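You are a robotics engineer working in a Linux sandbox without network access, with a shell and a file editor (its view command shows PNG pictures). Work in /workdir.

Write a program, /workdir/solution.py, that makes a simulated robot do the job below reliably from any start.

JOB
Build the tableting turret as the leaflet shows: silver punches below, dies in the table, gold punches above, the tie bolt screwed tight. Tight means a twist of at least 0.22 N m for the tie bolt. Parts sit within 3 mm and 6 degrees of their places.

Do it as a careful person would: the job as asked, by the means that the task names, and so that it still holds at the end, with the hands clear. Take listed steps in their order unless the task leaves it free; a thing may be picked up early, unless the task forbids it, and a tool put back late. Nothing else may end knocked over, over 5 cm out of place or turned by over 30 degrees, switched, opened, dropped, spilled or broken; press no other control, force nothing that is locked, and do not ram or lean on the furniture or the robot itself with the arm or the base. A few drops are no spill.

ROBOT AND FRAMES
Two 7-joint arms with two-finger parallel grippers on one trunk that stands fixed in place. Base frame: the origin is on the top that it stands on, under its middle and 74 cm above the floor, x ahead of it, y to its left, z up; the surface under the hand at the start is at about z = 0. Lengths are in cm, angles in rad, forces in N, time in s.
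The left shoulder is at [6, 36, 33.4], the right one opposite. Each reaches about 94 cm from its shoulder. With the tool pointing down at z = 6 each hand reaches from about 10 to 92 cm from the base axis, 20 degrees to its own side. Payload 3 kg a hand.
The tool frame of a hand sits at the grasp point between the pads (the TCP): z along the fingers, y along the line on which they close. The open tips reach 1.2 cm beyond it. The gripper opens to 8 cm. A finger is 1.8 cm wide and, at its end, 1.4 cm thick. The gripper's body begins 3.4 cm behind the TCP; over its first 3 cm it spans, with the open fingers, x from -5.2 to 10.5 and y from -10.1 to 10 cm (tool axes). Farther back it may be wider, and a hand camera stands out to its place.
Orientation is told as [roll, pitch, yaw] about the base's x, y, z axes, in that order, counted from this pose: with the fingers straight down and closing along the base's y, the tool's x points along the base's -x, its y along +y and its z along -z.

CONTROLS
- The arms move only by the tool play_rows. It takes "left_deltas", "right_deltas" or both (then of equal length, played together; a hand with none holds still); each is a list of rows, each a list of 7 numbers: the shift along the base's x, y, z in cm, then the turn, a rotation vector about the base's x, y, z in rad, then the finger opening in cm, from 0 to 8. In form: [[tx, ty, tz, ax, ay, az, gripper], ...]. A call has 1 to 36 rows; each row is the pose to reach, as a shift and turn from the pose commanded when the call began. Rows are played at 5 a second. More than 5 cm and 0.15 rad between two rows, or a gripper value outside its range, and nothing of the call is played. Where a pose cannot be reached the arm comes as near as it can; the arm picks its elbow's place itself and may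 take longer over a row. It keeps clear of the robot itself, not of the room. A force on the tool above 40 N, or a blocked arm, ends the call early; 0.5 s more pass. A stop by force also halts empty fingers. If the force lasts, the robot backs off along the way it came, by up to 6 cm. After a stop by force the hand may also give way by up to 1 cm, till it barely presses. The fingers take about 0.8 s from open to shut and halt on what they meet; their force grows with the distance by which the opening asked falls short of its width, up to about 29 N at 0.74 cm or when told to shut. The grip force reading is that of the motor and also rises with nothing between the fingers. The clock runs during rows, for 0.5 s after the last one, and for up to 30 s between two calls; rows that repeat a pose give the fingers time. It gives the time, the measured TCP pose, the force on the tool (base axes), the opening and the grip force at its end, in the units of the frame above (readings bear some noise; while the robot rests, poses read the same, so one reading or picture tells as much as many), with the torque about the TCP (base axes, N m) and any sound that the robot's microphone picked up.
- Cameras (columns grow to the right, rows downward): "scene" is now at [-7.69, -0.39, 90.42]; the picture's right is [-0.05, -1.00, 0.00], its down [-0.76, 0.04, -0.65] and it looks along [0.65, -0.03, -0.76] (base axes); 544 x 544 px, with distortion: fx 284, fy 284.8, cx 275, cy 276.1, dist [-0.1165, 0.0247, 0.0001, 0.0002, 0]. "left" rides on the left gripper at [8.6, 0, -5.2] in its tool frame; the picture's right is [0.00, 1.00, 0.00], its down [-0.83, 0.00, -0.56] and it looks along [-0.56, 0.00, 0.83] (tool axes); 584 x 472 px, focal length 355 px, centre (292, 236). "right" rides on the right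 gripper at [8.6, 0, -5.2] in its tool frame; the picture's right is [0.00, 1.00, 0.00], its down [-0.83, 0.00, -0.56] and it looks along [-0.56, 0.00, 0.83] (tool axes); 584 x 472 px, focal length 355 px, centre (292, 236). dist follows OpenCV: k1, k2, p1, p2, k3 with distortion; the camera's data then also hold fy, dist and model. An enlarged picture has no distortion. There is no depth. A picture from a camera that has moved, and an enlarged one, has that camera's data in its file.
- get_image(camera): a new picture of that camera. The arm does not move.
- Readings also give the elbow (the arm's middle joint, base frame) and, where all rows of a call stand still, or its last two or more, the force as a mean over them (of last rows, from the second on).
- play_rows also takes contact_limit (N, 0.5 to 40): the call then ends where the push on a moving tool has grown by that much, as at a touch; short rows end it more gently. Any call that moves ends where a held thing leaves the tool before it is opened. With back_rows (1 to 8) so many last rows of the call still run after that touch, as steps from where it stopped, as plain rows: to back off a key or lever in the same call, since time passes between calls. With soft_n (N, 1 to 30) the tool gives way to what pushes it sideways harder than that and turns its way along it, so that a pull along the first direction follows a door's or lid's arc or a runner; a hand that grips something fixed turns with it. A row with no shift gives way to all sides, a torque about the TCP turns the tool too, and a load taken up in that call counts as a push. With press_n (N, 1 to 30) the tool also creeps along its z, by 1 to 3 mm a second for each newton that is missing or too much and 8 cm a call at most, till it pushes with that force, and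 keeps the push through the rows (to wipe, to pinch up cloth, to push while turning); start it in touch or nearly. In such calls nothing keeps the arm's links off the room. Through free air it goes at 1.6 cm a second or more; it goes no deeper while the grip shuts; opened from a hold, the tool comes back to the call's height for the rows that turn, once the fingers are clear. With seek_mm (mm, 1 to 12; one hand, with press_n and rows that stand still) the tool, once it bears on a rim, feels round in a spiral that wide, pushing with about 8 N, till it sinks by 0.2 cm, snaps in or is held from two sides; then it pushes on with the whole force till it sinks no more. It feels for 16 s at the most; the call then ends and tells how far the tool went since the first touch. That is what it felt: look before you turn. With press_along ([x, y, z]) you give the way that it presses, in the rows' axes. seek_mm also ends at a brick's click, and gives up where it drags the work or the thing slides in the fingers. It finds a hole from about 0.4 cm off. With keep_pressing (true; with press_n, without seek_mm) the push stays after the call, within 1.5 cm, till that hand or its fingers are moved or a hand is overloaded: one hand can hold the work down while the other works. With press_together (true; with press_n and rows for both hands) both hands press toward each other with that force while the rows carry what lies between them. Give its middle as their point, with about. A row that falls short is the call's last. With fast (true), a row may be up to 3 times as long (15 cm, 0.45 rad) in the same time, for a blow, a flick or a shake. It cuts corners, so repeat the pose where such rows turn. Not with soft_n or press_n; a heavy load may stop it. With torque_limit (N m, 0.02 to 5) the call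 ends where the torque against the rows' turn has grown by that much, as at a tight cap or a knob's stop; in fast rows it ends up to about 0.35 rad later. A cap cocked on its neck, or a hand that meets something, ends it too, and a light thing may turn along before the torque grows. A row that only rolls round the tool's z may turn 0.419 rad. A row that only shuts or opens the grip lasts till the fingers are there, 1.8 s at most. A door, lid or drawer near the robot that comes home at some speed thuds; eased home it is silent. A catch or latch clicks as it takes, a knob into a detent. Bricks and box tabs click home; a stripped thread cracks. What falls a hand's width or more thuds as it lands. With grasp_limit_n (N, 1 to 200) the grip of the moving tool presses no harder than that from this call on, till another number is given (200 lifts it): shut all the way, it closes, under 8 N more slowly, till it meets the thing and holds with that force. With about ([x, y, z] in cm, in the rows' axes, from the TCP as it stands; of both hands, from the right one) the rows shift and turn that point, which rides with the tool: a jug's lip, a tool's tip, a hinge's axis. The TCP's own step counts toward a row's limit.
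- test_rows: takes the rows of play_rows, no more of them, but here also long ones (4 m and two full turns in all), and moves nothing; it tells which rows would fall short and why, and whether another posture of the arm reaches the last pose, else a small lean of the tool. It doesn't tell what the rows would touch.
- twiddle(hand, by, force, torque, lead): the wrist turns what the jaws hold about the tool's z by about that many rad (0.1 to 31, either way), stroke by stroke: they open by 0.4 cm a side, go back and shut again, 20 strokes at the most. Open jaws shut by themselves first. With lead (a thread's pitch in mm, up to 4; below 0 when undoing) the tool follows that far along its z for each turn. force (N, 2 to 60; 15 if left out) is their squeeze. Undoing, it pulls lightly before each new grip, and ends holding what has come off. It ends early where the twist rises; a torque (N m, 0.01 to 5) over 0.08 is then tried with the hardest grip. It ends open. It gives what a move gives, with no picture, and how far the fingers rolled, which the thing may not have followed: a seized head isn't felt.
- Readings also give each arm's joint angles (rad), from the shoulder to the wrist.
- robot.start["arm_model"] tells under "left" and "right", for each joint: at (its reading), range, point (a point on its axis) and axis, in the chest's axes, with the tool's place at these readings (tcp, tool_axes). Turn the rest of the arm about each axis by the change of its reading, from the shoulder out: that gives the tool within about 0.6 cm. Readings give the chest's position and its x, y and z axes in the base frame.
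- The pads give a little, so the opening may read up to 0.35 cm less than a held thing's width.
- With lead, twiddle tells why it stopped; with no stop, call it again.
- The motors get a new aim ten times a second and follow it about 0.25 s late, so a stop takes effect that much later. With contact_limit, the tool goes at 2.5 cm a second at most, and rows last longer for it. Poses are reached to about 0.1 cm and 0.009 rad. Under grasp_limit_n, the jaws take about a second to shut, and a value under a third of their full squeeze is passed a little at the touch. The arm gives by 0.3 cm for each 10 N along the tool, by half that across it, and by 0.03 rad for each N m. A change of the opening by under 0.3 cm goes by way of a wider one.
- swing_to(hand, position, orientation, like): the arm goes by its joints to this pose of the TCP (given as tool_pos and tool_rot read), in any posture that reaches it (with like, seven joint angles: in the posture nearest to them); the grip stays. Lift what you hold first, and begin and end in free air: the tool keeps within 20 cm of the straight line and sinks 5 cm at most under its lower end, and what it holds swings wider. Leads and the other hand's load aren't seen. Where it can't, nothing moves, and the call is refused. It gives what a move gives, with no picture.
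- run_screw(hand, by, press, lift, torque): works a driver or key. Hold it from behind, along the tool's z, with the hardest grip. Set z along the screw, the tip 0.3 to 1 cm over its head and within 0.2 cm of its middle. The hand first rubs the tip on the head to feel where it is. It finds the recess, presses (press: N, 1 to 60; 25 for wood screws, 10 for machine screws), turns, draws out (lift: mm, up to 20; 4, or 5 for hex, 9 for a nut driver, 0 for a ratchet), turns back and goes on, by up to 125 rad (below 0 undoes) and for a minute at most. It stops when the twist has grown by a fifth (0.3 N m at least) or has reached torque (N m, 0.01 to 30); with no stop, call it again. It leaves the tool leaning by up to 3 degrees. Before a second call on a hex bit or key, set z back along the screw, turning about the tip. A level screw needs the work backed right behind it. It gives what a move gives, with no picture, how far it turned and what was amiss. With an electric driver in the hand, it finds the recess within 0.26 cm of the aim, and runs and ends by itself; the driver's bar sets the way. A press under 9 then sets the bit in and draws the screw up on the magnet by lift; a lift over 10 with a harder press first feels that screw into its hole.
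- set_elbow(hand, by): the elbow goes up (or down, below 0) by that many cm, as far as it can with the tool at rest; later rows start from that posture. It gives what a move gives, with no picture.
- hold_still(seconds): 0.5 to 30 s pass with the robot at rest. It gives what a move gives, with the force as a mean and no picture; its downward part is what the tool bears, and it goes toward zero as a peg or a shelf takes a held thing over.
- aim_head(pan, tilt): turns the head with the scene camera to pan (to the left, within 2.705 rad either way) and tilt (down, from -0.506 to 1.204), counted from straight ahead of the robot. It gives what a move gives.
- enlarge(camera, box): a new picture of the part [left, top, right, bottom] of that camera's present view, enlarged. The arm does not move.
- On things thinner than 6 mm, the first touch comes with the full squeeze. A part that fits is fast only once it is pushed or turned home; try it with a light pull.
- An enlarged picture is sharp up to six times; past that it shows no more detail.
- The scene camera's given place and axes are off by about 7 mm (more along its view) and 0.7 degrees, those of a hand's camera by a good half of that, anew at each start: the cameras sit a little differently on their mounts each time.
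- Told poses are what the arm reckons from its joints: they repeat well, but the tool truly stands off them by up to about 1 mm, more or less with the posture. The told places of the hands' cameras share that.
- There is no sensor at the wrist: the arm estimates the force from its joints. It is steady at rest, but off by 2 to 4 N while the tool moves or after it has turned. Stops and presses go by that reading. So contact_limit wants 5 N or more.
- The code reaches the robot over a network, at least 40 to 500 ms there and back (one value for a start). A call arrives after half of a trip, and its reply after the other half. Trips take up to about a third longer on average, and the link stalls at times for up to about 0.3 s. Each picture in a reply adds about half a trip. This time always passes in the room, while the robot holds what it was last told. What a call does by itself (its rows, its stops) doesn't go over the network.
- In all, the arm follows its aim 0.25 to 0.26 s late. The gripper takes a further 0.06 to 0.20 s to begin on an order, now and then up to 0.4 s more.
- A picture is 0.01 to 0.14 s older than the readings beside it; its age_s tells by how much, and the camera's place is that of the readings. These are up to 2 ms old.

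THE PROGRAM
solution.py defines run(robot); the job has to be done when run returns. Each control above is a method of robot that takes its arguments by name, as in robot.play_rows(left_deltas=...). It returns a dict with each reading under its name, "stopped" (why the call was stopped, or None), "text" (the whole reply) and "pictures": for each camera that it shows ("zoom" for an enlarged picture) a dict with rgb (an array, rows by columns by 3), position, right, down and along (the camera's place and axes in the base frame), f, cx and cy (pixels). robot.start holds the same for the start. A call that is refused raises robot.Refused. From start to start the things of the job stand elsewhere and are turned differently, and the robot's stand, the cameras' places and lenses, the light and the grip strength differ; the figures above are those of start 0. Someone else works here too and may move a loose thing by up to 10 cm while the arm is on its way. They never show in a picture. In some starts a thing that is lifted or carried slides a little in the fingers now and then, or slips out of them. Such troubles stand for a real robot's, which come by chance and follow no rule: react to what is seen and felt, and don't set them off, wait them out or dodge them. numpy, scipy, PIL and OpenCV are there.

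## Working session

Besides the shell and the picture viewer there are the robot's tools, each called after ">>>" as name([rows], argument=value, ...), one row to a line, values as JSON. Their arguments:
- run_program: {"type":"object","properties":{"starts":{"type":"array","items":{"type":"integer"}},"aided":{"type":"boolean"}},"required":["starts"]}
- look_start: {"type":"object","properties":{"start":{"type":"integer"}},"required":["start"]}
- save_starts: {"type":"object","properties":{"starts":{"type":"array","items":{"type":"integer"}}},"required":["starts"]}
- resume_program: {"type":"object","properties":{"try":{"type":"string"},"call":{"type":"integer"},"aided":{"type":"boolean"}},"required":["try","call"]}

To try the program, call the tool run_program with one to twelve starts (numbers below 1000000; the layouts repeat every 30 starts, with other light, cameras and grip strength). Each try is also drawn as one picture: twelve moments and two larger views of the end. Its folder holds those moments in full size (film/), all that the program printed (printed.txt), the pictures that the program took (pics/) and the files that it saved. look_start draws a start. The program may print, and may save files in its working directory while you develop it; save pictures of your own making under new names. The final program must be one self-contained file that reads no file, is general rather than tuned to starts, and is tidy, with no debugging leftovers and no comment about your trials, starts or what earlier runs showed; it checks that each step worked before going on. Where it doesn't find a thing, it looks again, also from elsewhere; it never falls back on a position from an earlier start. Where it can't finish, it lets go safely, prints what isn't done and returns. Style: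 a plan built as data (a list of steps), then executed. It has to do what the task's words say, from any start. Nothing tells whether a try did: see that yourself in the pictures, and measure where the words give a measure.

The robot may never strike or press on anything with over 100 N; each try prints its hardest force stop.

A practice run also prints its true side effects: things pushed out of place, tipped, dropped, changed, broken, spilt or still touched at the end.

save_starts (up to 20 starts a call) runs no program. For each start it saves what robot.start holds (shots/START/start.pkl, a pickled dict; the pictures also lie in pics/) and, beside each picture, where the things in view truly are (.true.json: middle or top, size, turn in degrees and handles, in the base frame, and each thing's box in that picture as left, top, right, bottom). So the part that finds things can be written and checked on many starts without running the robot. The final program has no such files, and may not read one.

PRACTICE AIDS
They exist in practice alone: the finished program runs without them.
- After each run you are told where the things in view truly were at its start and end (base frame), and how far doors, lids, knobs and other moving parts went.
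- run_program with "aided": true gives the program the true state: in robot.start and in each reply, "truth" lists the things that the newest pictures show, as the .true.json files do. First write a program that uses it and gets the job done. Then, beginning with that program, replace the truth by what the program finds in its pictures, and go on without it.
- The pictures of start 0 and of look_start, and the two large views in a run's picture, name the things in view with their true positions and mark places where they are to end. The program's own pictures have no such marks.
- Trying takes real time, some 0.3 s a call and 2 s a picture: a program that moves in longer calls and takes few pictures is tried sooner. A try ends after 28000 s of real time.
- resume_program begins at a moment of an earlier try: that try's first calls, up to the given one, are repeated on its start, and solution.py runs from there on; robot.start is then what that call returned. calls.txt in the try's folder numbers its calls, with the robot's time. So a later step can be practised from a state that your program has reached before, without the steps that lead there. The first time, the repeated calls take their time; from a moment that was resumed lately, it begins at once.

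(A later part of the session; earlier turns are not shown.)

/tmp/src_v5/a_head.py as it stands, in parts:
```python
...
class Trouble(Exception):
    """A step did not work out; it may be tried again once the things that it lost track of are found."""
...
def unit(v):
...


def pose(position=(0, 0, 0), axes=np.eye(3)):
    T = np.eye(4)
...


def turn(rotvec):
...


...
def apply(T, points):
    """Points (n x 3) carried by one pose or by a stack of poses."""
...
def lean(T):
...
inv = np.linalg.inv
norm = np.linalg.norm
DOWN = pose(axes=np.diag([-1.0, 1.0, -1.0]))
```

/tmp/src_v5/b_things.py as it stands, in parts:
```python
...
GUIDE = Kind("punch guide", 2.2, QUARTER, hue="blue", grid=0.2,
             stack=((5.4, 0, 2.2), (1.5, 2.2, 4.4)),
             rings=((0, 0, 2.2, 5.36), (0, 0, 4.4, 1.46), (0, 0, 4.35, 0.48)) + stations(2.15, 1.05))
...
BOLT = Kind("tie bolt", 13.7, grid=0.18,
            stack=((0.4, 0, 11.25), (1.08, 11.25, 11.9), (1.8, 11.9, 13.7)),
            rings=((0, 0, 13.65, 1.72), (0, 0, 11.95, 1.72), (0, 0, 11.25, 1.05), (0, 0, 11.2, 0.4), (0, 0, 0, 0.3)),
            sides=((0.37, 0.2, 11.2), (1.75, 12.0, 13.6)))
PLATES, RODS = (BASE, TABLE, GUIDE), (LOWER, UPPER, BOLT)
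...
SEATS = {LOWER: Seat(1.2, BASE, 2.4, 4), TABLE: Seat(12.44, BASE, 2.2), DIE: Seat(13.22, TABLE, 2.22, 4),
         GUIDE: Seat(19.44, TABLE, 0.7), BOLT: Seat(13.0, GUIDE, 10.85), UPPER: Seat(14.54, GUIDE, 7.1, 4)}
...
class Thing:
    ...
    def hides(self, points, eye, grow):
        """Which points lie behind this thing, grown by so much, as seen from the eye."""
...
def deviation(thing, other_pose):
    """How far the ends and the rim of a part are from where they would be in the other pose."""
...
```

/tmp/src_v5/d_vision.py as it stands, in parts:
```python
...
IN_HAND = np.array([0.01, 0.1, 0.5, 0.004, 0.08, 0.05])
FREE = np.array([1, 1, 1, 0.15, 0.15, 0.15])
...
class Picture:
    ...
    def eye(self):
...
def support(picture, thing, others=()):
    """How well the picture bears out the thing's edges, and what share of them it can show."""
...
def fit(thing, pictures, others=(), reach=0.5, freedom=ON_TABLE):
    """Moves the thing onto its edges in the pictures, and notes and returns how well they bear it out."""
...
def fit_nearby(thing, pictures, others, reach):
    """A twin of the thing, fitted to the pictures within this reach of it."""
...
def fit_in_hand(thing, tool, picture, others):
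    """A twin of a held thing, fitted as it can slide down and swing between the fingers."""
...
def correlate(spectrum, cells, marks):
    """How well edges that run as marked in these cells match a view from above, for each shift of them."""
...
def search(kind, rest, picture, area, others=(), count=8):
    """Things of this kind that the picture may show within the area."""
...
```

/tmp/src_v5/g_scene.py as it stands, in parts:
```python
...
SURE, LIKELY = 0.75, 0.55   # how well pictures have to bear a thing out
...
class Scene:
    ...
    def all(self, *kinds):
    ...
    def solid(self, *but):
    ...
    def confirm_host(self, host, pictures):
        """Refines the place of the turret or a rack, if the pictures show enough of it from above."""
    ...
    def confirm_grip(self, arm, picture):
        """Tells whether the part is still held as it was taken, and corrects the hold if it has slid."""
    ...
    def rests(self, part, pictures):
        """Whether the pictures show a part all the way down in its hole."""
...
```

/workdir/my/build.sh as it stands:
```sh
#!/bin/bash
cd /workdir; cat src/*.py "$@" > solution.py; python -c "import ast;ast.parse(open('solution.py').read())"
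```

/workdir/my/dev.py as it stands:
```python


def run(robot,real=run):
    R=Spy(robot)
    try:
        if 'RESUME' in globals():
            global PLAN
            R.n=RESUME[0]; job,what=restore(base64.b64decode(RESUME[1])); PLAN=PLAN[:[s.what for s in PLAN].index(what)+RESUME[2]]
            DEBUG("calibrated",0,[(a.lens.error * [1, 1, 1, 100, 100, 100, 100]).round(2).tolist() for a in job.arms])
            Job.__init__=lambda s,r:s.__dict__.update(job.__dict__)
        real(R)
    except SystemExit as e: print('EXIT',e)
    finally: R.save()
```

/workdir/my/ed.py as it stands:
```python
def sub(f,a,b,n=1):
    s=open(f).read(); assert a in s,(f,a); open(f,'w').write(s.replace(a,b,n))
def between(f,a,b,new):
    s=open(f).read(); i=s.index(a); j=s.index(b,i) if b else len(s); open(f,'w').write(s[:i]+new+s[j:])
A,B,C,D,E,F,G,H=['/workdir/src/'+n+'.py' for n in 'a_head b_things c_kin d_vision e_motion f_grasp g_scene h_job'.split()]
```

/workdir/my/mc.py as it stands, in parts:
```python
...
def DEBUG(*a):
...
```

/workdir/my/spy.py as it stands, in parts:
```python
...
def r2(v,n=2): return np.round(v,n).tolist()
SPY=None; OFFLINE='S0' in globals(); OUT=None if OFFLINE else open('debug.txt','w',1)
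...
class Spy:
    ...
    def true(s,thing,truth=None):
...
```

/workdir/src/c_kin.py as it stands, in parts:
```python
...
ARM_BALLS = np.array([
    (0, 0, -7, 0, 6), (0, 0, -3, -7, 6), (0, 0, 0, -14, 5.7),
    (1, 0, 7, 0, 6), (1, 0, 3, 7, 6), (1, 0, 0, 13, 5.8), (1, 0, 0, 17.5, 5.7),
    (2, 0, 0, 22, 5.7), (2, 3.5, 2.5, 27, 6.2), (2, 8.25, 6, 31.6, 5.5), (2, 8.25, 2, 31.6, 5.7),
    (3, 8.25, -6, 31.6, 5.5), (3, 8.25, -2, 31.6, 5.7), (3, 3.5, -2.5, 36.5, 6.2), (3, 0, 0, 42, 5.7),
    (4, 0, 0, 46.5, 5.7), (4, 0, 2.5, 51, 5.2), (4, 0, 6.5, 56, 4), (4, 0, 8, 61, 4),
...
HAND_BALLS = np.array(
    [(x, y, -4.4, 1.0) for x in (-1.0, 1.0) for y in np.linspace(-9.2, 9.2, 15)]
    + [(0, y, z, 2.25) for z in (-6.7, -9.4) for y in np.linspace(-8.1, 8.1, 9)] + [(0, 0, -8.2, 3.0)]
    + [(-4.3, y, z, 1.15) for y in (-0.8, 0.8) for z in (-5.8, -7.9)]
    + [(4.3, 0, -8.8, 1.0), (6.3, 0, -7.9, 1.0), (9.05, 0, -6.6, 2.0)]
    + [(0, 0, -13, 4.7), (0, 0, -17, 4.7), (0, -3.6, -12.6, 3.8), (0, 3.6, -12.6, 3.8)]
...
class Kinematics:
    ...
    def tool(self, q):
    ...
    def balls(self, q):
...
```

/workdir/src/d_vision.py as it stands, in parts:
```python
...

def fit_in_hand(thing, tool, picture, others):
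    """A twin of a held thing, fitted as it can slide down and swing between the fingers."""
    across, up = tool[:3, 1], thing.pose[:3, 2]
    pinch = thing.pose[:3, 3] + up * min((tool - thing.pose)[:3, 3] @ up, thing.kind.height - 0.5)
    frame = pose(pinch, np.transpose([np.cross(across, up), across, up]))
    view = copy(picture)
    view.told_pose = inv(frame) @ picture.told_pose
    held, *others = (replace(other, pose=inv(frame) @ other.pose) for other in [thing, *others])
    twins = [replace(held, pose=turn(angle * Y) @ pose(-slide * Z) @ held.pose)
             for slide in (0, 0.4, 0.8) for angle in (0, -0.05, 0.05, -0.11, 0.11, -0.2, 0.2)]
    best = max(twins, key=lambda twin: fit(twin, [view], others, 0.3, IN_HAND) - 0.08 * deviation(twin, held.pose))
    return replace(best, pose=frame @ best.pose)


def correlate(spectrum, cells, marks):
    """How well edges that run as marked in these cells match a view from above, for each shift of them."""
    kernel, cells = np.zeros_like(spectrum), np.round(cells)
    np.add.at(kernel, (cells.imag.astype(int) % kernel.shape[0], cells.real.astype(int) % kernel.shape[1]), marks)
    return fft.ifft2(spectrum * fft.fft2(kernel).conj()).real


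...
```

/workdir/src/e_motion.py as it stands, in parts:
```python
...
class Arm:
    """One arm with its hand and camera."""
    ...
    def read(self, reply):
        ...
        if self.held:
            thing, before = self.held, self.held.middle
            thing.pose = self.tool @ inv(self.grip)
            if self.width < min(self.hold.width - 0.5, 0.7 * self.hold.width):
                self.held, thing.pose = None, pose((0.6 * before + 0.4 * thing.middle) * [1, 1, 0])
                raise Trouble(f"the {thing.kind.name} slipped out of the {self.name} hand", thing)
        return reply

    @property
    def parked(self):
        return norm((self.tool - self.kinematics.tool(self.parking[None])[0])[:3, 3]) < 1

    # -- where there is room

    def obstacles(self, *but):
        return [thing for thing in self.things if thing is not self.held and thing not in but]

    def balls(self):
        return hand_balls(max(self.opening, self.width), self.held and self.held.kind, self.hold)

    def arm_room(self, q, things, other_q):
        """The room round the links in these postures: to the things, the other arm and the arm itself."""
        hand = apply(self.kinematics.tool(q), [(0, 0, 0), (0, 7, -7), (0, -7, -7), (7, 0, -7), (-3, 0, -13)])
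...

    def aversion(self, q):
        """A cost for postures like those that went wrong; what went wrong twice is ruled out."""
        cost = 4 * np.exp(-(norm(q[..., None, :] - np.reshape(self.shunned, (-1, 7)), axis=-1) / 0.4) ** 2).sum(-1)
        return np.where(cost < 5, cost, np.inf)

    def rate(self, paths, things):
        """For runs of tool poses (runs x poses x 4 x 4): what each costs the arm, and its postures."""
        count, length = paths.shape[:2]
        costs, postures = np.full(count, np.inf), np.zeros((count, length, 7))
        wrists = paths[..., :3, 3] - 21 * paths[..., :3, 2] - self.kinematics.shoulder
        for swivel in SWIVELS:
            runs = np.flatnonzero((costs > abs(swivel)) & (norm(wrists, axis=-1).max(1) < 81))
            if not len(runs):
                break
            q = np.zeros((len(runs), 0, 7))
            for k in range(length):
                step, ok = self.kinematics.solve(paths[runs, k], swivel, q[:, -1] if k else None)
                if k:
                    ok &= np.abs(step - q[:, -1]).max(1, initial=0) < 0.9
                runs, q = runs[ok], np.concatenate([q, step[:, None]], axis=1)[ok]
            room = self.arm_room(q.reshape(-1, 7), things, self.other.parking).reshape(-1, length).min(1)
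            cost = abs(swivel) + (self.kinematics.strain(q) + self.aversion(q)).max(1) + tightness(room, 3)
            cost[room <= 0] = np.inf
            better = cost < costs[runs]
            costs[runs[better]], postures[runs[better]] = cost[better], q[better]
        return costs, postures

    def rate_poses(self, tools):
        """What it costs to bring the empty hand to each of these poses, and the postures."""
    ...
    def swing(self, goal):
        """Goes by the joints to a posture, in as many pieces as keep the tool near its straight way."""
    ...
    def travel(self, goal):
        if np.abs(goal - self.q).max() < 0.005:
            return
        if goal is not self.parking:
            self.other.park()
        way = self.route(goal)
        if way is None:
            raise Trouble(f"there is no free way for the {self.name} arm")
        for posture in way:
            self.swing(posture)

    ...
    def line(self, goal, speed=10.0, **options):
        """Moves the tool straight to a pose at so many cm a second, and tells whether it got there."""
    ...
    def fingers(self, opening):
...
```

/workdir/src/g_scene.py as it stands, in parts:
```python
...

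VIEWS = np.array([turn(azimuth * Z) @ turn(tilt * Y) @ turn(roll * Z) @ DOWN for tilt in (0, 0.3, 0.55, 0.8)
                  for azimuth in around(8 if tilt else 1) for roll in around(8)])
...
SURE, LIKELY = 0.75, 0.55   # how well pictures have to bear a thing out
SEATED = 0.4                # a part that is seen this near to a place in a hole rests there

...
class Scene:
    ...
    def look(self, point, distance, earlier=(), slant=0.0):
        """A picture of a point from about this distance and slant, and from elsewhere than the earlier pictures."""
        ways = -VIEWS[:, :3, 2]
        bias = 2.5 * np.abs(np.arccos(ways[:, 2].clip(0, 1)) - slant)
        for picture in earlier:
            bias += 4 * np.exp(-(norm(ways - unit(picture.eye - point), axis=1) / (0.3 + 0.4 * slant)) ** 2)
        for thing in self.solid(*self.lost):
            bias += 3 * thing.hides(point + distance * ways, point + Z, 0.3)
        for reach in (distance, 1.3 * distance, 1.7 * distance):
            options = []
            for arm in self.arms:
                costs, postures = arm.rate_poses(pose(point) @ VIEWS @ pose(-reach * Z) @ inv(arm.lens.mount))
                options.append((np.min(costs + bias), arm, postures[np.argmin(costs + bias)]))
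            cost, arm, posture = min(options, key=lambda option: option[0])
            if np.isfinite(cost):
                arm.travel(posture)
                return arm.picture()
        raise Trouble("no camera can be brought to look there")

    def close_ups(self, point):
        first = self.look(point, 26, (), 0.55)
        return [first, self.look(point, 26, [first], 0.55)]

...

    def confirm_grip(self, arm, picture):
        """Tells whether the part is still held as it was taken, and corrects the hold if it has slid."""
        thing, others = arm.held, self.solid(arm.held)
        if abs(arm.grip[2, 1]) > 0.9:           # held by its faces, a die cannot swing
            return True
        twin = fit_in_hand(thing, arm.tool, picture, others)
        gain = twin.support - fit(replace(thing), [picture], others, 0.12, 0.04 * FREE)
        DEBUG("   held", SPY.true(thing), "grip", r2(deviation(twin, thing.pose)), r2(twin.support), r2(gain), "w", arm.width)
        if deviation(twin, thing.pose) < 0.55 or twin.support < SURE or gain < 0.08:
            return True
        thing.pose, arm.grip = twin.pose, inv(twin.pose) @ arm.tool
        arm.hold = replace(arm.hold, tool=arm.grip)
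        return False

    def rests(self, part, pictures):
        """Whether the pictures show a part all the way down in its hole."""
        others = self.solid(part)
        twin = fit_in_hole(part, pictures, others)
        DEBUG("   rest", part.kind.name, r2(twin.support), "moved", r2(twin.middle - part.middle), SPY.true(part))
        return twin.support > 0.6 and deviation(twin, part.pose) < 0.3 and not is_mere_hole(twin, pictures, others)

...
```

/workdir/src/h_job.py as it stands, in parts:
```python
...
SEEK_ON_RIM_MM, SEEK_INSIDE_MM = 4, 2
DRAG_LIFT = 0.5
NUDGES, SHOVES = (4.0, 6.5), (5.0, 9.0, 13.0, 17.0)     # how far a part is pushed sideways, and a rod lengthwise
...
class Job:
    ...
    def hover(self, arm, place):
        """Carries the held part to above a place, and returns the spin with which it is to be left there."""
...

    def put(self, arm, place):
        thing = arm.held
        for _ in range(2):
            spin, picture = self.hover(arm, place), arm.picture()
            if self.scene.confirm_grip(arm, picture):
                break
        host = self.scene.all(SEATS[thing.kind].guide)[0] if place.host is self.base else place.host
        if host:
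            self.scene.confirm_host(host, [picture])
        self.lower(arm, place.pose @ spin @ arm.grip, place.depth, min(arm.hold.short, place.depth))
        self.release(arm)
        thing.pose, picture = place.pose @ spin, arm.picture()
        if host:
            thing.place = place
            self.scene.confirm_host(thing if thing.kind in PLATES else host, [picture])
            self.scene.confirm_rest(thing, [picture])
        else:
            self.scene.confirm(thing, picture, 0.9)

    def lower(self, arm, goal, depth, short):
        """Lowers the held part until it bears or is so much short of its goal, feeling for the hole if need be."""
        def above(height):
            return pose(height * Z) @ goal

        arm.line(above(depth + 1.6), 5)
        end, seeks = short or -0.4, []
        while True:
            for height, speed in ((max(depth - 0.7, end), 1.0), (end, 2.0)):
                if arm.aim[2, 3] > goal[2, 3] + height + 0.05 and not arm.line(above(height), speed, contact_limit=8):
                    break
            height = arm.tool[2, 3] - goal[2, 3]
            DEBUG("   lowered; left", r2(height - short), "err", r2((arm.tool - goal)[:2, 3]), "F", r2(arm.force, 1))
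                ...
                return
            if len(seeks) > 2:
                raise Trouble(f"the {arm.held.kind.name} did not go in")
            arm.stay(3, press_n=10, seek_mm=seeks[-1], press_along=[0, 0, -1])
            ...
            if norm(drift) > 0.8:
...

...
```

```bash
cd /workdir; export OMP_NUM_THREADS=1 OPENBLAS_NUM_THREADS=1; cat > /tmp/e.py <<'E'
exec(open('/workdir/my/ed.py').read())
between(G,"VIEWS = np.array(","SWEEP =",'''def attitudes(*tilts):
    """Ways for a camera or a tool to point down, so far from the plumb line."""
    return np.array([turn(azimuth * Z) @ turn(tilt * Y) @ turn(roll * Z) @ DOWN
                     for tilt in tilts for azimuth in around(8 if tilt else 1) for roll in around(8)])


VIEWS, SIDE_VIEWS = attitudes(0, 0.3, 0.55, 0.8), attitudes(0.85, 1.05, 1.25)
''')
between(G,"        for thing in self.solid(*self.lost):\n            bias","    def close_ups",'''        return self.best_view(self.arms, point, distance, VIEWS, bias)

    def side_view(self, arm):
        """A picture, by the other hand, of the foot of a held rod, across the plane in which that can swing."""
        point, ways = apply(arm.held.pose, [3 * Z])[0], -SIDE_VIEWS[:, :3, 2]
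        bias = 5 * arm.hides(point, ways) - 6 * np.abs(ways @ arm.tool[:3, 1])
        return self.best_view([arm.other], point, 36, SIDE_VIEWS, bias)

    def best_view(self, arms, point, distance, views, bias):
        """A picture of a point by one of these arms, in the view that costs least with this bias."""
        for thing in self.solid(*self.lost):
            bias = bias + 3 * thing.hides(point - distance * views[:, :3, 2], point + Z, 0.3)
        for reach in (distance, 1.3 * distance, 1.7 * distance):
            options = []
            for arm in arms:
                costs, postures = arm.rate_poses(pose(point) @ views @ pose(-reach * Z) @ inv(arm.lens.mount))
                options.append((np.min(costs + bias), arm, postures[np.argmin(costs + bias)]))
            cost, arm, posture = min(options, key=lambda option: option[0])
            if np.isfinite(cost):
                arm.travel(posture)
                return arm.picture()
        raise Trouble("no camera can be brought to look there")

''')
between(G,"    def confirm_grip(","    def rests(",'''    def confirm_grip(self, arm, picture, host):
        """Tells whether a part that hovers over its host is held as it was taken, and corrects the hold if not."""
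        thing, others = arm.held, self.solid(arm.held)
        if abs(arm.grip[2, 1]) > 0.9:           # held by its faces, a die cannot swing
            return True
        twin = fit_in_hand(thing, arm.tool, [picture], others)
        gain = twin.support - fit(replace(thing), [picture], others, 0.12, 0.04 * FREE)
        DEBUG("   held", SPY.true(thing), "grip", r2(deviation(twin, thing.pose)), r2(twin.support), r2(gain), "w", arm.width)
        if deviation(twin, thing.pose) < SLID or twin.support < SURE or gain < 0.08:
            twin = thing
        if host and thing.kind in RODS and (twin is not thing or lean(DOWN @ arm.grip) > 0.7):
            twin = self.witness(arm, picture, host) or twin
        unmoved = deviation(twin, thing.pose) < SLID
        thing.pose, arm.grip = twin.pose, inv(twin.pose) @ arm.tool
        if not unmoved:
            arm.hold = replace(arm.hold, tool=arm.grip)
        return unmoved

    def witness(self, arm, picture, host):
        """A twin of the held rod as the other hand's camera shows it over its host, or None."""
        with suppress(Trouble):
            view = self.side_view(arm)
            seen = fit_nearby(host, [view], self.solid(), 0.45)
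            if seen.support > LIKELY:
                view.told_pose = pose(host.middle - seen.middle) @ view.told_pose
            twin = fit_in_hand(arm.held, arm.tool, [picture, view], self.solid(arm.held))
            DEBUG("   witness", r2(seen.support), r2(host.middle - seen.middle), "across", r2(unit(view.eye - twin.middle) @ arm.tool[:3, 1]), "sup", r2(twin.support), r2(support(view, twin, self.solid(arm.held))), "foot", r2((twin.pose - arm.held.pose)[:3, 3]), "lean", r2(np.degrees(lean(twin.pose)), 1), SPY.true(twin))
            if support(view, twin, self.solid(arm.held))[0] > 0.45:
                return twin
        return None

''')
sub(G,"SEATED = 0.4  ","SLID = 0.55                 # a held part that is seen this far off has moved in the fingers\nSEATED = 0.4  ")
between(D,"def fit_in_hand(","def correlate(",'''def fit_in_hand(thing, tool, pictures, others):
    """A twin of a held thing, fitted as it can slide and swing between the fingers."""
    across, up = tool[:3, 1], thing.pose[:3, 2]
    pinch = thing.pose[:3, 3] + up * min((tool - thing.pose)[:3, 3] @ up, thing.kind.height - 0.5)
    ahead = unit(np.cross(across, up))
    frame, views = pose(pinch, np.transpose([ahead, np.cross(up, ahead), up])), list(map(copy, pictures))
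    for view in views:
        view.told_pose = inv(frame) @ view.told_pose
    held, *others = (replace(other, pose=inv(frame) @ other.pose) for other in [thing, *others])
    twins = [replace(held, pose=turn(angle * Y) @ pose(-slide * Z) @ held.pose)
             for slide in (0, 0.4, 0.8) for angle in (0, -0.05, 0.05, -0.11, 0.11, -0.2, 0.2)]
    freedom = IN_HAND + (len(views) > 1) * 0.2 * np.eye(6)[0]
    best = max(twins, key=lambda twin: fit(twin, views, others, 0.3, freedom) - 0.08 * deviation(twin, held.pose))
    return replace(best, pose=frame @ best.pose)


''')
sub(E,"things, self.other.parking).reshape","things, self.other.waiting).reshape")
sub(E,"    # -- where there is room\n",'''    @property
    def waiting(self):
        """The posture in which this arm stands while the other one moves."""
        return self.q if self.held else self.parking

    # -- where there is room
''')
sub(E,"        if goal is not self.parking:\n","        if goal is not self.parking and not self.other.held:\n")
sub(E,"    def aversion(self, q):",'''    def hides(self, point, ways):
        """Whether the arm or its hand stands in each of these directions from a point."""
        centres = np.r_[apply(self.tool, HAND_BALLS[:, :3]), self.kinematics.balls(self.q[None])[0]] - point
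        radii = np.r_[HAND_BALLS[:, 3], ARM_BALLS[:, 4]] + 1
        return (norm(centres, axis=1) ** 2 - (ways @ centres.T).clip(0) ** 2 < radii ** 2).any(1)

    def aversion(self, q):''')
between(H,"    def put(self, arm, place):","        self.lower(arm, place.pose",'''    def put(self, arm, place):
        thing = arm.held
        host = self.scene.all(SEATS[thing.kind].guide)[0] if place.host is self.base else place.host
        for _ in range(2):
            spin, picture = self.hover(arm, place), arm.picture()
            if host:
                self.scene.confirm_host(host, [picture])
            if self.scene.confirm_grip(arm, picture, host):
                break
''')
sub(H,'''            if len(seeks) > 2:
''','''            if len(seeks) > 2 or (arm.held.kind is BOLT and abs(depth - height - HUB_HEIGHT) < 1):
''')
sub(H,"DRAG_LIFT = 0.5","HUB_HEIGHT = GUIDE.height - GUIDE.face          # a bolt that sinks so far and no more stands beside the hub\nDRAG_LIFT = 0.5")
E
python /tmp/e.py; cat my/mkres.py; cat my/resume.py | head -5 | cut -c1-200; cat my/fault.py
```

```text
import pickle,sys,base64,numpy as np
run=sys.argv[1]; n=int(run.split('start')[1])%30
S=pickle.load(open(f'shots/{n}/start.pkl','rb')); D=pickle.load(open(f'runs/{run}/log.pkl','rb'))
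pics={h:{k:(np.asarray(v).tolist() if k!='rgb' else None) for k,v in S['pictures'][h].items()} for h in('left','right')}
st={k:v for k,v in S.items() if k!='pictures'}
print('RES=',repr(dict(start=st,pics=pics,lens={k:v.tolist() for k,v in D['lens'].items()},W=[(n,T.tolist()) for n,T in D['W']])))
# resume.py run call [steps] [extra files]: builds a solution.py that goes on from a kept state
import sys,pickle,base64,os
S=pickle.load(open(f'/workdir/runs/{sys.argv[1]}/states.pkl','rb'));n=int(sys.argv[2])
open('/tmp/res.py','w').write(f'\nRESUME={(n,base64.b64encode(S[n]),int(sys.argv[3]) if len(sys.argv)>3 else 99)!r}\n')
os.system('/workdir/my/build.sh my/spy.py /tmp/res.py my/dev.py '+' '.join(sys.argv[4:]))


# practice only: lets go of carried parts now and then, to exercise the recovery
FAULT=dict(rng=None,left=4,plan=None)
CHANCE={LOWER:0,TABLE:.4,DIE:.4,GUIDE:.5,BOLT:0,UPPER:.4}
def _hover(s,arm,place,real=Job.hover):
    F=FAULT
    if F['rng'] is None: F['rng']=np.random.default_rng(int(np.asarray(SPY.start['pictures']['left']['rgb'],np.int64).sum()))
    if F['left'] and F['rng'].random()<CHANCE[arm.held.kind]:
        F['left']-=1; F['plan']=min(1,F['rng'].uniform(0,1.1))
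    return real(s,arm,place)
def _travel(s,goal,real=Arm.travel):
    share=FAULT['plan']
    if share is None or not s.held: return real(s,goal)
    FAULT['plan']=None; s.other.park(); way=np.vstack([s.q,s.route(goal)]); at=share*(len(way)-1)-1e-6; k=max(int(at),0)
    for q in way[1:k+1]: s.swing(q)
    s.swing(way[k]+(at-k)*(way[k+1]-way[k]))
    DEBUG('FAULT drop',s.held.kind.name,r2(share),r2(s.held.middle,1))
    SPY.play_rows(**{s.name+'_deltas':[[0.]*6+[float(s.hold.opening)]]*3+[[0.]*7]*4})
    for q in way[k+1:]: s.swing(q)
Job.hover=_hover; Arm.travel=_travel
```

```bash
cd /workdir; python my/resume.py 031_start52 259 2; grep "STEP fit the tie" runs/030_start6[45]/debug.txt runs/029_start30/debug.txt runs/031_start{43,74,40}/debug.txt
```

```text
runs/030_start64/debug.txt:[270 604s cpu253] STEP fit the tie bolt 
runs/030_start64/debug.txt:[304 700s cpu265] STEP fit the tie bolt 
runs/030_start65/debug.txt:[238 504s cpu201] STEP fit the tie bolt 
runs/029_start30/debug.txt:[217 415s cpu166] STEP fit the tie bolt 
runs/031_start43/debug.txt:[233 545s cpu263] STEP fit the tie bolt 
runs/031_start74/debug.txt:[237 524s cpu268] STEP fit the tie bolt 
runs/031_start40/debug.txt:[218 477s cpu316] STEP fit the tie bolt 
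```

>>> resume_program(try="031_start52", call=259, aided=true)

```text
start 52: the program ran to its end; ended at 728 s after 29 calls; force stops 0; side effects: none; picture: runs/032_start52/film.png
truly, at the start (base frame, cm): turret base middle [82.7, -2.8, 6.6], turned 86.0 degrees; die table middle [76.8, -19.6, 3.9], turned 102.0 degrees; punch guide middle [72.8, 13.4, 2.2], turned 17.0 degrees; lower punch middle [59.2, -32.1, 7.5], turned 106.0 degrees; ring die middle [76.2, -30.7, 1.5], turned -48.0 degrees; upper punch middle [57.3, -6.5, 7.5], turned 97.0 degrees; lower punch middle [57.8, -26.8, 7.5], turned 106.0 degrees; ring die middle [65.1, -48.2, 1.1], turned 11.0 degrees; upper punch middle [56.6, -1.0, 7.5], turned 97.0 degrees; lower punch middle [56.3, -21.5, 7.5], turned 106.0 degrees; ring die middle [94.5, -43.0, 1.1], turned 120.0 degrees; upper punch middle [55.9, 4.5, 7.5], turned 97.0 degrees; lower punch middle [54.8, -16.2, 7.5], turned 106.0 degrees; ring die middle [52.7, -40.1, 1.1], turned -7.0 degrees; upper punch middle [55.3, 9.9, 7.5], turned 97.0 degrees; tie bolt middle [77.1, 26.6, 1.2], turned -8.0 degrees
truly, at the end (base frame, cm): turret base middle [73.6, -5.0, 6.6], turned 84.0 degrees; die table middle [73.6, -5.0, 16.3], turned 174.0 degrees; punch guide middle [73.6, -5.1, 21.6], turned 83.0 degrees; lower punch middle [69.8, -4.7, 7.9], turned 114.0 degrees; ring die middle [77.4, -5.4, 14.3], turned 3.0 degrees; upper punch middle [57.3, -6.5, 7.5], turned 97.0 degrees; lower punch middle [77.4, -5.4, 7.9], turned 144.0 degrees; upper punch middle [56.6, -1.0, 7.5], turned 97.0 degrees; lower punch middle [74.0, -1.2, 7.9], turned 56.0 degrees; ring die middle [69.8, -4.7, 14.3], turned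 84.0 degrees; upper punch middle [55.9, 4.5, 7.5], turned 97.0 degrees; lower punch middle [73.2, -8.8, 7.9], turned -173.0 degrees; ring die middle [73.2, -8.8, 14.3], turned 16.0 degrees; upper punch middle [55.3, 9.9, 7.5], turned 97.0 degrees; tie bolt middle [73.6, -5.0, 19.3], turned 66.0 degrees
The turret is built.
```

```bash
cd /workdir; export OMP_NUM_THREADS=1 OPENBLAS_NUM_THREADS=1; grep -v STEP runs/032_start52/debug.txt | cut -c1-250; ls runs/032_start52/pics
```

```text
[259 546s cpu1] calibrated 0 [[-0.45, 0.04, -0.88, 0.13, 0.44, 0.27, -0.09], [-0.12, -0.08, -0.2, 0.57, -0.66, 0.7, 0.03]]
[259 546s cpu5] take tie bolt [77.3, 26.7, 1.2] left cost 1.77 w 3.5 tilt 60
[262 557s cpu5]    seen 0.66 moved [-0.02, 0.01, -0.0] ('off', [0.19, 0.13, -0.05], 'tilt', 83)
[265 563s cpu5]    shut 3.5 err [0.0, -0.01, -0.03] F [-0.1, 0.4, 2.6]
[266 564s cpu5]    put [73.7, -5.2, 13.0] cost 0.52
[270 574s cpu8]    host 0.0 0.0 moved [0.0, 0.0, 0.0] ('off', [0.14, -0.14, 0.04], 'tilt', 0, 'yaw', np.float64(0.9))
[270 574s cpu9]    held ('off', [0.02, 0.19, -0.02], 'tilt', 0) grip 0.21 0.88 -0.01 w 3.46
[272 578s cpu11]    witness 0.91 [0.13, -0.04, 0.0] across -0.97 sup 0.8 [0.73, 1.0] foot [0.12, -0.31, 0.07] lean 0.7 ('off', [0.02, -0.07, 0.06], 'tilt', 1)
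[275 591s cpu11]    lowered; left 0.11 err [-0.1, 0.12] F [-5.7, 2.2, -1.0]
[278 594s cpu11]    rest tie bolt 0.87 moved [-0.02, 0.0, 0.02] ('off', [0.14, -0.24, 0.05], 'tilt', 0)
[281 601s cpu11]    host 0.64 0.99 moved [-0.05, 0.11, 0.0] ('off', [0.09, -0.03, 0.04], 'tilt', 0, 'yaw', np.float64(1.1))
[284 673s cpu11]     # twiddle ['fingers rolled: 18.326', 'strokes: 7']
[285 723s cpu11]     # twiddle ['fingers rolled: 7.889', 'strokes: 5', 'stopped: the twist at the wrist rose to the torque asked for']
[287 725s cpu12]    rest tie bolt 0.93 moved [0.01, 0.02, 0.01] ('off', [0.09, -0.13, 0.03], 'tilt', 0)
294_right.json
294_right.png
297_left.json
297_left.png
306_left.json
306_left.png
308_right.json
308_right.png
314_left.json
314_left.png
317_right.json
317_right.png
326_right.json
326_right.png
```

```bash
cd /workdir; cat > my/swingfault.py <<'E'


# practice only: takes rods askew
def _fingers(s,o,real=Arm.fingers,left=[1]):
    if o==0 and left[0]:
        left[0]-=1; s.line(s.aim@turn(SWUNG*Y))
    real(s,o)
Arm.fingers=_fingers
E
echo "SWUNG=0.12" > /tmp/sw.py; python my/resume.py 031_start52 259 1 my/swingfault.py /tmp/sw.py
```

```text
(no output)
```

>>> resume_program(try="031_start52", call=259, aided=true)

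```text
start 52: the program ran to its end; ended at 612 s after 27 calls; force stops 0; side effects: none; picture: runs/033_start52/film.png
truly, at the start (base frame, cm): turret base middle [82.7, -2.8, 6.6], turned 86.0 degrees; die table middle [76.8, -19.6, 3.9], turned 102.0 degrees; punch guide middle [72.8, 13.4, 2.2], turned 17.0 degrees; lower punch middle [59.2, -32.1, 7.5], turned 106.0 degrees; ring die middle [76.2, -30.7, 1.5], turned -48.0 degrees; upper punch middle [57.3, -6.5, 7.5], turned 97.0 degrees; lower punch middle [57.8, -26.8, 7.5], turned 106.0 degrees; ring die middle [65.1, -48.2, 1.1], turned 11.0 degrees; upper punch middle [56.6, -1.0, 7.5], turned 97.0 degrees; lower punch middle [56.3, -21.5, 7.5], turned 106.0 degrees; ring die middle [94.5, -43.0, 1.1], turned 120.0 degrees; upper punch middle [55.9, 4.5, 7.5], turned 97.0 degrees; lower punch middle [54.8, -16.2, 7.5], turned 106.0 degrees; ring die middle [52.7, -40.1, 1.1], turned -7.0 degrees; upper punch middle [55.3, 9.9, 7.5], turned 97.0 degrees; tie bolt middle [77.1, 26.6, 1.2], turned -8.0 degrees
truly, at the end (base frame, cm): turret base middle [73.6, -5.0, 6.6], turned 84.0 degrees; die table middle [73.6, -5.0, 16.3], turned 174.0 degrees; punch guide middle [73.6, -5.1, 21.6], turned 83.0 degrees; lower punch middle [69.8, -4.6, 7.9], turned 114.0 degrees; ring die middle [77.4, -5.4, 14.3], turned 3.0 degrees; upper punch middle [57.3, -6.5, 7.5], turned 97.0 degrees; lower punch middle [77.4, -5.4, 7.9], turned 144.0 degrees; upper punch middle [56.6, -1.0, 7.5], turned 97.0 degrees; lower punch middle [74.0, -1.2, 7.9], turned 56.0 degrees; ring die middle [69.8, -4.7, 14.3], turned 84.0 degrees; upper punch middle [55.9, 4.5, 7.5], turned 97.0 degrees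; lower punch middle [73.2, -8.8, 7.9], turned -173.0 degrees; ring die middle [73.2, -8.8, 14.3], turned 16.0 degrees; upper punch middle [55.3, 9.9, 7.5], turned 97.0 degrees; tie bolt middle [73.6, -5.0, 19.8], turned 98.0 degrees
The turret is built.
```

```bash
cd /workdir; grep -v STEP runs/033_start52/debug.txt | cut -c1-250; echo "SWUNG=-0.16" > /tmp/sw.py; python my/resume.py 031_start52 259 1 my/swingfault.py /tmp/sw.py
```

```text
[259 546s cpu1] calibrated 0 [[-0.45, 0.04, -0.88, 0.13, 0.44, 0.27, -0.09], [-0.12, -0.08, -0.2, 0.57, -0.66, 0.7, 0.03]]
[259 546s cpu4] take tie bolt [77.3, 26.7, 1.2] left cost 1.77 w 3.5 tilt 60
[262 557s cpu4]    seen 0.62 moved [-0.02, 0.03, -0.0] ('off', [0.19, 0.15, -0.05], 'tilt', 83)
[266 563s cpu4]    shut 3.5 err [0.03, 0.03, 0.04] F [0.2, 0.4, 0.1]
[267 565s cpu4]    put [73.7, -5.2, 13.0] cost 0.53
[271 574s cpu6]    host 0.0 0.0 moved [0.0, 0.0, 0.0] ('off', [0.14, -0.14, 0.04], 'tilt', 0, 'yaw', np.float64(0.9))
[271 574s cpu7]    held ('off', [0.02, 0.84, -0.04], 'tilt', 7) grip 0.52 0.86 0.21 w 3.5
[273 579s cpu10]    witness 0.95 [0.07, -0.03, 0.0] across -0.97 sup 0.72 [0.68, 1.0] foot [-0.09, -1.6, 0.22] lean 6.4 ('off', [0.05, 0.01, 0.03], 'tilt', 7)
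[273 579s cpu10]    put [73.7, -5.2, 13.0] cost 0.73
[276 585s cpu10]    host 0.0 0.0 moved [0.0, 0.0, 0.0] ('off', [0.14, -0.14, 0.04], 'tilt', 0, 'yaw', np.float64(0.9))
[276 585s cpu11]    held ('off', [0.03, -0.04, 0.02], 'tilt', 1) grip 0.2 0.84 0.0 w 3.5
[278 590s cpu14]    witness 0.95 [0.16, -0.04, 0.0] across -0.97 sup 0.77 [0.7, 1.0] foot [0.17, -0.19, 0.06] lean 1.2 ('off', [0.12, -0.09, 0.07], 'tilt', 1)
[281 602s cpu14]    lowered; left 0.13 err [-0.03, 0.12] F [-0.3, 0.4, -3.6]
[284 605s cpu14]    rest tie bolt 0.74 moved [-0.01, 0.01, -0.02] ('off', [0.14, -0.24, 0.05], 'tilt', 0)
```

```bash
cd /workdir; export OMP_NUM_THREADS=1 OPENBLAS_NUM_THREADS=1; cat > /tmp/e.py <<'E'
exec(open('/workdir/my/ed.py').read())
sub(D,'''    return replace(best, pose=frame @ best.pose)''','''    return replace(best, pose=frame @ pose((held.pose - best.pose)[1, 3] * Y) @ best.pose)''')
sub(D,"fitted as it can slide and swing between the fingers.","fitted as it can slide and swing midway between the fingers.")
E
python /tmp/e.py; python my/resume.py 031_start52 259 1 my/swingfault.py /tmp/sw.py; ls runs/033_start52/pics/*.png
```

```text
runs/033_start52/pics/295_right.png
runs/033_start52/pics/298_left.png
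runs/033_start52/pics/307_left.png
runs/033_start52/pics/310_right.png
runs/033_start52/pics/313_left.png
runs/033_start52/pics/315_right.png
runs/033_start52/pics/321_left.png
```

>>> resume_program(try="031_start52", call=259, aided=true)

```text
start 52: the program ran to its end; ended at 613 s after 27 calls; force stops 0; side effects: none; picture: runs/034_start52/film.png
truly, at the start (base frame, cm): turret base middle [82.7, -2.8, 6.6], turned 86.0 degrees; die table middle [76.8, -19.6, 3.9], turned 102.0 degrees; punch guide middle [72.8, 13.4, 2.2], turned 17.0 degrees; lower punch middle [59.2, -32.1, 7.5], turned 106.0 degrees; ring die middle [76.2, -30.7, 1.5], turned -48.0 degrees; upper punch middle [57.3, -6.5, 7.5], turned 97.0 degrees; lower punch middle [57.8, -26.8, 7.5], turned 106.0 degrees; ring die middle [65.1, -48.2, 1.1], turned 11.0 degrees; upper punch middle [56.6, -1.0, 7.5], turned 97.0 degrees; lower punch middle [56.3, -21.5, 7.5], turned 106.0 degrees; ring die middle [94.5, -43.0, 1.1], turned 120.0 degrees; upper punch middle [55.9, 4.5, 7.5], turned 97.0 degrees; lower punch middle [54.8, -16.2, 7.5], turned 106.0 degrees; ring die middle [52.7, -40.1, 1.1], turned -7.0 degrees; upper punch middle [55.3, 9.9, 7.5], turned 97.0 degrees; tie bolt middle [77.1, 26.6, 1.2], turned -8.0 degrees
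truly, at the end (base frame, cm): turret base middle [73.6, -5.0, 6.6], turned 84.0 degrees; die table middle [73.6, -5.0, 16.3], turned 174.0 degrees; punch guide middle [73.6, -5.1, 21.6], turned 83.0 degrees; lower punch middle [69.8, -4.7, 7.9], turned 114.0 degrees; upper punch middle [57.3, -6.5, 7.5], turned 97.0 degrees; lower punch middle [77.4, -5.4, 7.9], turned 144.0 degrees; upper punch middle [56.6, -1.0, 7.5], turned 97.0 degrees; lower punch middle [74.0, -1.2, 7.9], turned 56.0 degrees; ring die middle [69.8, -4.7, 14.3], turned 84.0 degrees; upper punch middle [55.9, 4.5, 7.5], turned 97.0 degrees; lower punch middle [73.2, -8.8, 7.9], turned -173.0 degrees; ring die middle [73.2, -8.8, 14.3], turned 16.0 degrees; upper punch middle [55.3, 9.9, 7.5], turned 97.0 degrees; tie bolt middle [73.6, -5.0, 19.8], turned 98.0 degrees
The turret is built.
```

```bash
cd /workdir; grep -v STEP runs/034_start52/debug.txt | cut -c1-250
```

```text
[259 546s cpu1] calibrated 0 [[-0.45, 0.04, -0.88, 0.13, 0.44, 0.27, -0.09], [-0.12, -0.08, -0.2, 0.57, -0.66, 0.7, 0.03]]
[259 546s cpu4] take tie bolt [77.3, 26.7, 1.2] left cost 1.77 w 3.5 tilt 60
[262 557s cpu4]    seen 0.66 moved [-0.02, 0.03, -0.0] ('off', [0.19, 0.14, -0.05], 'tilt', 83)
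[266 564s cpu4]    shut 3.46 err [0.05, 0.07, 0.07] F [1.1, 0.4, 0.5]
[267 565s cpu4]    put [73.7, -5.2, 13.0] cost 0.51
[271 575s cpu7]    host 0.0 0.0 moved [0.0, 0.0, 0.0] ('off', [0.14, -0.14, 0.04], 'tilt', 0, 'yaw', np.float64(0.9))
[271 575s cpu8]    held ('off', [-0.02, -0.38, 0.35], 'tilt', 5) grip 0.89 0.86 0.46 w 3.46
[273 579s cpu10]    witness 0.92 [0.06, -0.02, -0.0] across -0.97 sup 0.76 [0.71, 1.0] foot [0.1, 0.93, -0.14] lean 5.1 ('off', [-0.01, -0.08, 0.08], 'tilt', 5)
[273 579s cpu10]    put [73.7, -5.2, 13.0] cost 0.7
[276 586s cpu10]    host 0.0 0.0 moved [0.0, 0.0, 0.0] ('off', [0.14, -0.14, 0.04], 'tilt', 0, 'yaw', np.float64(0.9))
[276 586s cpu11]    held ('off', [-0.07, -0.08, 0.14], 'tilt', 1) grip 0.13 0.88 0.12 w 3.46
[278 591s cpu13]    witness 0.93 [0.13, -0.03, 0.0] across -0.97 sup 0.79 [0.72, 1.0] foot [-0.0, -0.03, -0.03] lean 0.2 ('off', [-0.08, -0.11, 0.12], 'tilt', 1)
[281 603s cpu13]    lowered; left 0.13 err [-0.21, 0.11] F [-7.5, 1.7, -3.7]
[284 606s cpu13]    rest tie bolt 0.81 moved [-0.01, -0.0, -0.02] ('off', [0.14, -0.24, 0.05], 'tilt', 0)
```

View /workdir/runs/032_start52/pics/308_right.png

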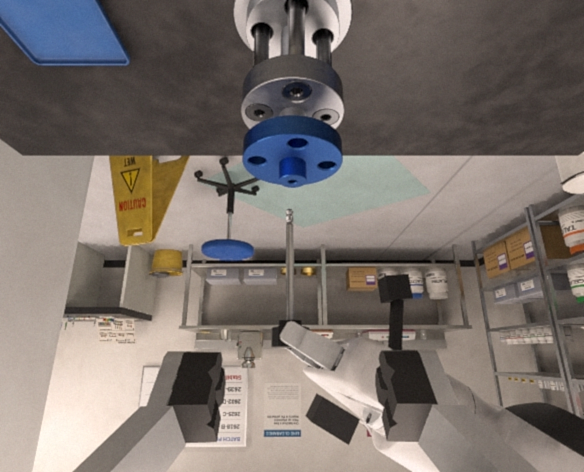

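```bash
cd /workdir; cat > my/weak.py <<'E'
import re,sys,ast,numpy as np
for f in sys.argv[1:]:
    n=0
    for l in open(f+'/debug.txt'):
        l=l.strip(); w=False
        m=re.search(r' seen (\S+) moved',l); w|=bool(m and float(m[1])<0.62)
        m=re.search(r' rest [a-z ]+ (\S+) moved',l); w|=bool(m and float(m[1])<0.68)
        m=re.search(r' host (\S+) (\S+) moved',l); w|=bool(m and float(m[1])>0.28 and float(m[2])<0.7)
        m=re.search(r"\('off', (\[.*?\])",l); w|=bool(m and np.linalg.norm(ast.literal_eval(m[1]))>0.4 and np.linalg.norm(ast.literal_eval(m[1]))<3.5)
        m=re.search(r'cost (\S+)',l); w|=bool(m and float(m[1])>7)
        n=n+1 if 'lowered' in l else 0 if ' put ' in l else n
        w|='lowered' in l and n>2
        w|=any(k in l for k in('TROUBLE','UNEXP','witness',' found ','nudge','refused','blocked','sound','thud'))
        if w: print(f[-2:],re.sub(r" \d+s cpu\d+|np.float64| +(?= )",'',l)[:200])
E
python my/weak.py $(ls -d runs/031_* | grep -v 52)
```

```text
40 [218] drag nudge [43.38, -34.09, 0.0] [0.87, -0.5, 0.0] 6.5 0.17
40 [229] found tie bolt [47.88, -29.79, 1.05] lean 83.3 False ('off', [0.08, 0.01, -0.15], 'tilt', 83)
40 [244] seen 0.6 moved [-0.06, 0.01, 0.0] ('off', [-0.13, 0.31, -0.0], 'tilt', 83)
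43 [169] seen 0.01 moved [0.37, -0.4, 0.0] ('off', [3.92, -5.88, 0.01], 'tilt', 0)
43 [169] TROUBLE the ring die is not where it should be
43 [175] found ring die [7.55, 22.17, 1.11] lean 0.0 False ('off', [0.05, -0.03, 0.01], 'tilt', 0)
50 [152] TROUBLE the die table slipped out of the right hand
50 [157] found die table [50.07, -45.65, 3.85] lean 0.0 False ('off', [-0.03, 0.05, -0.05], 'tilt', 0, 'yaw', (-0.1))
50 [170] host 0.36 0.68 moved [0.02, -0.0, -0.0] ('off', [0.05, -0.03, -0.03], 'tilt', 0, 'yaw', (-0.2))
50 [190] held ('off', [-0.03, 0.07, 0.46], 'tilt', 0) grip 0.53 0.93 0.48 w 2.86
50 [203] TROUBLE the ring die slipped out of the right hand
50 [224] found ring die [77.97, -30.17, 1.91] lean 90.71 False ('off', [-0.03, 0.13, 0.01], 'tilt', 90)
50 [399] held ('off', [0.04, 0.22, 0.73], 'tilt', 0) grip 0.66 0.9 0.14 w 1.84
50 [435] held ('off', [0.19, -0.09, -0.93], 'tilt', 5) grip 0.79 0.75 0.08 w 1.87
53 [109] rest lower punch 0.67 moved [-0.0, 0.02, 0.0] ('off', [0.13, 0.03, -0.03], 'tilt', 0)
53 [117] seen 0.13 moved [0.11, -0.2, 0.0] ('off', [-5.9, 1.07, -0.05], 'tilt', 0, 'yaw', (1.7))
53 [117] TROUBLE the die table is not where it should be
53 [121] found die table [80.63, -20.75, 3.85] lean 0.0 False ('off', [0.13, -0.05, -0.05], 'tilt', 0, 'yaw', (0.3))
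55 [242] TROUBLE the upper punch slipped out of the right hand
55 [247] found upper punch [58.59, 7.16, 7.47] lean 0.0 True ('off', [-0.01, 0.06, -0.03], 'tilt', 0)
62 [42] seen 0.15 moved [-0.47, 0.3, -0.0] ('off', [3.0, -5.84, -0.03], 'tilt', 0, 'yaw', (-1.3))
62 [42] TROUBLE the turret base is not where it should be
62 [47] found turret base [73.98, 5.28, 6.57] lean 0.0 False ('off', [0.08, -0.02, -0.03], 'tilt', 0, 'yaw', (0.2))
62 [224] # swing_to ['heard: thud']
62 [224] TROUBLE the punch guide slipped out of the left hand
62 [230] found punch guide [87.67, 18.25, 2.2] lean 0.0 False ('off', [0.07, -0.05, 0.0], 'tilt', 0, 'yaw', (-0.2))
63 [125] host 0.36 0.69 moved [0.06, 0.11, -0.0] ('off', [-0.06, 0.12, -0.03], 'tilt', 0, 'yaw', (0.1))
63 [217] take tie bolt [58.1, 18.3, 1.2] left cost 9.19 w 0.8 tilt 120
63 [220] seen 0.62 moved [0.15, -0.41, -0.0] ('off', [0.07, -0.46, -0.0], 'tilt', 83)
63 [227] held ('off', [0.45, -0.02, 0.06], 'tilt', 84) grip 0.57 0.84 0.38 w 0.61
71 [104] host 0.36 0.69 moved [-0.03, -0.03, 0.0] ('off', [-0.13, -0.05, -0.03], 'tilt', 0, 'yaw', (0.2))
74 [178] take ring die [7.4, 22.9, 1.1] left cost 9.31 w 3.0 tilt 52
```

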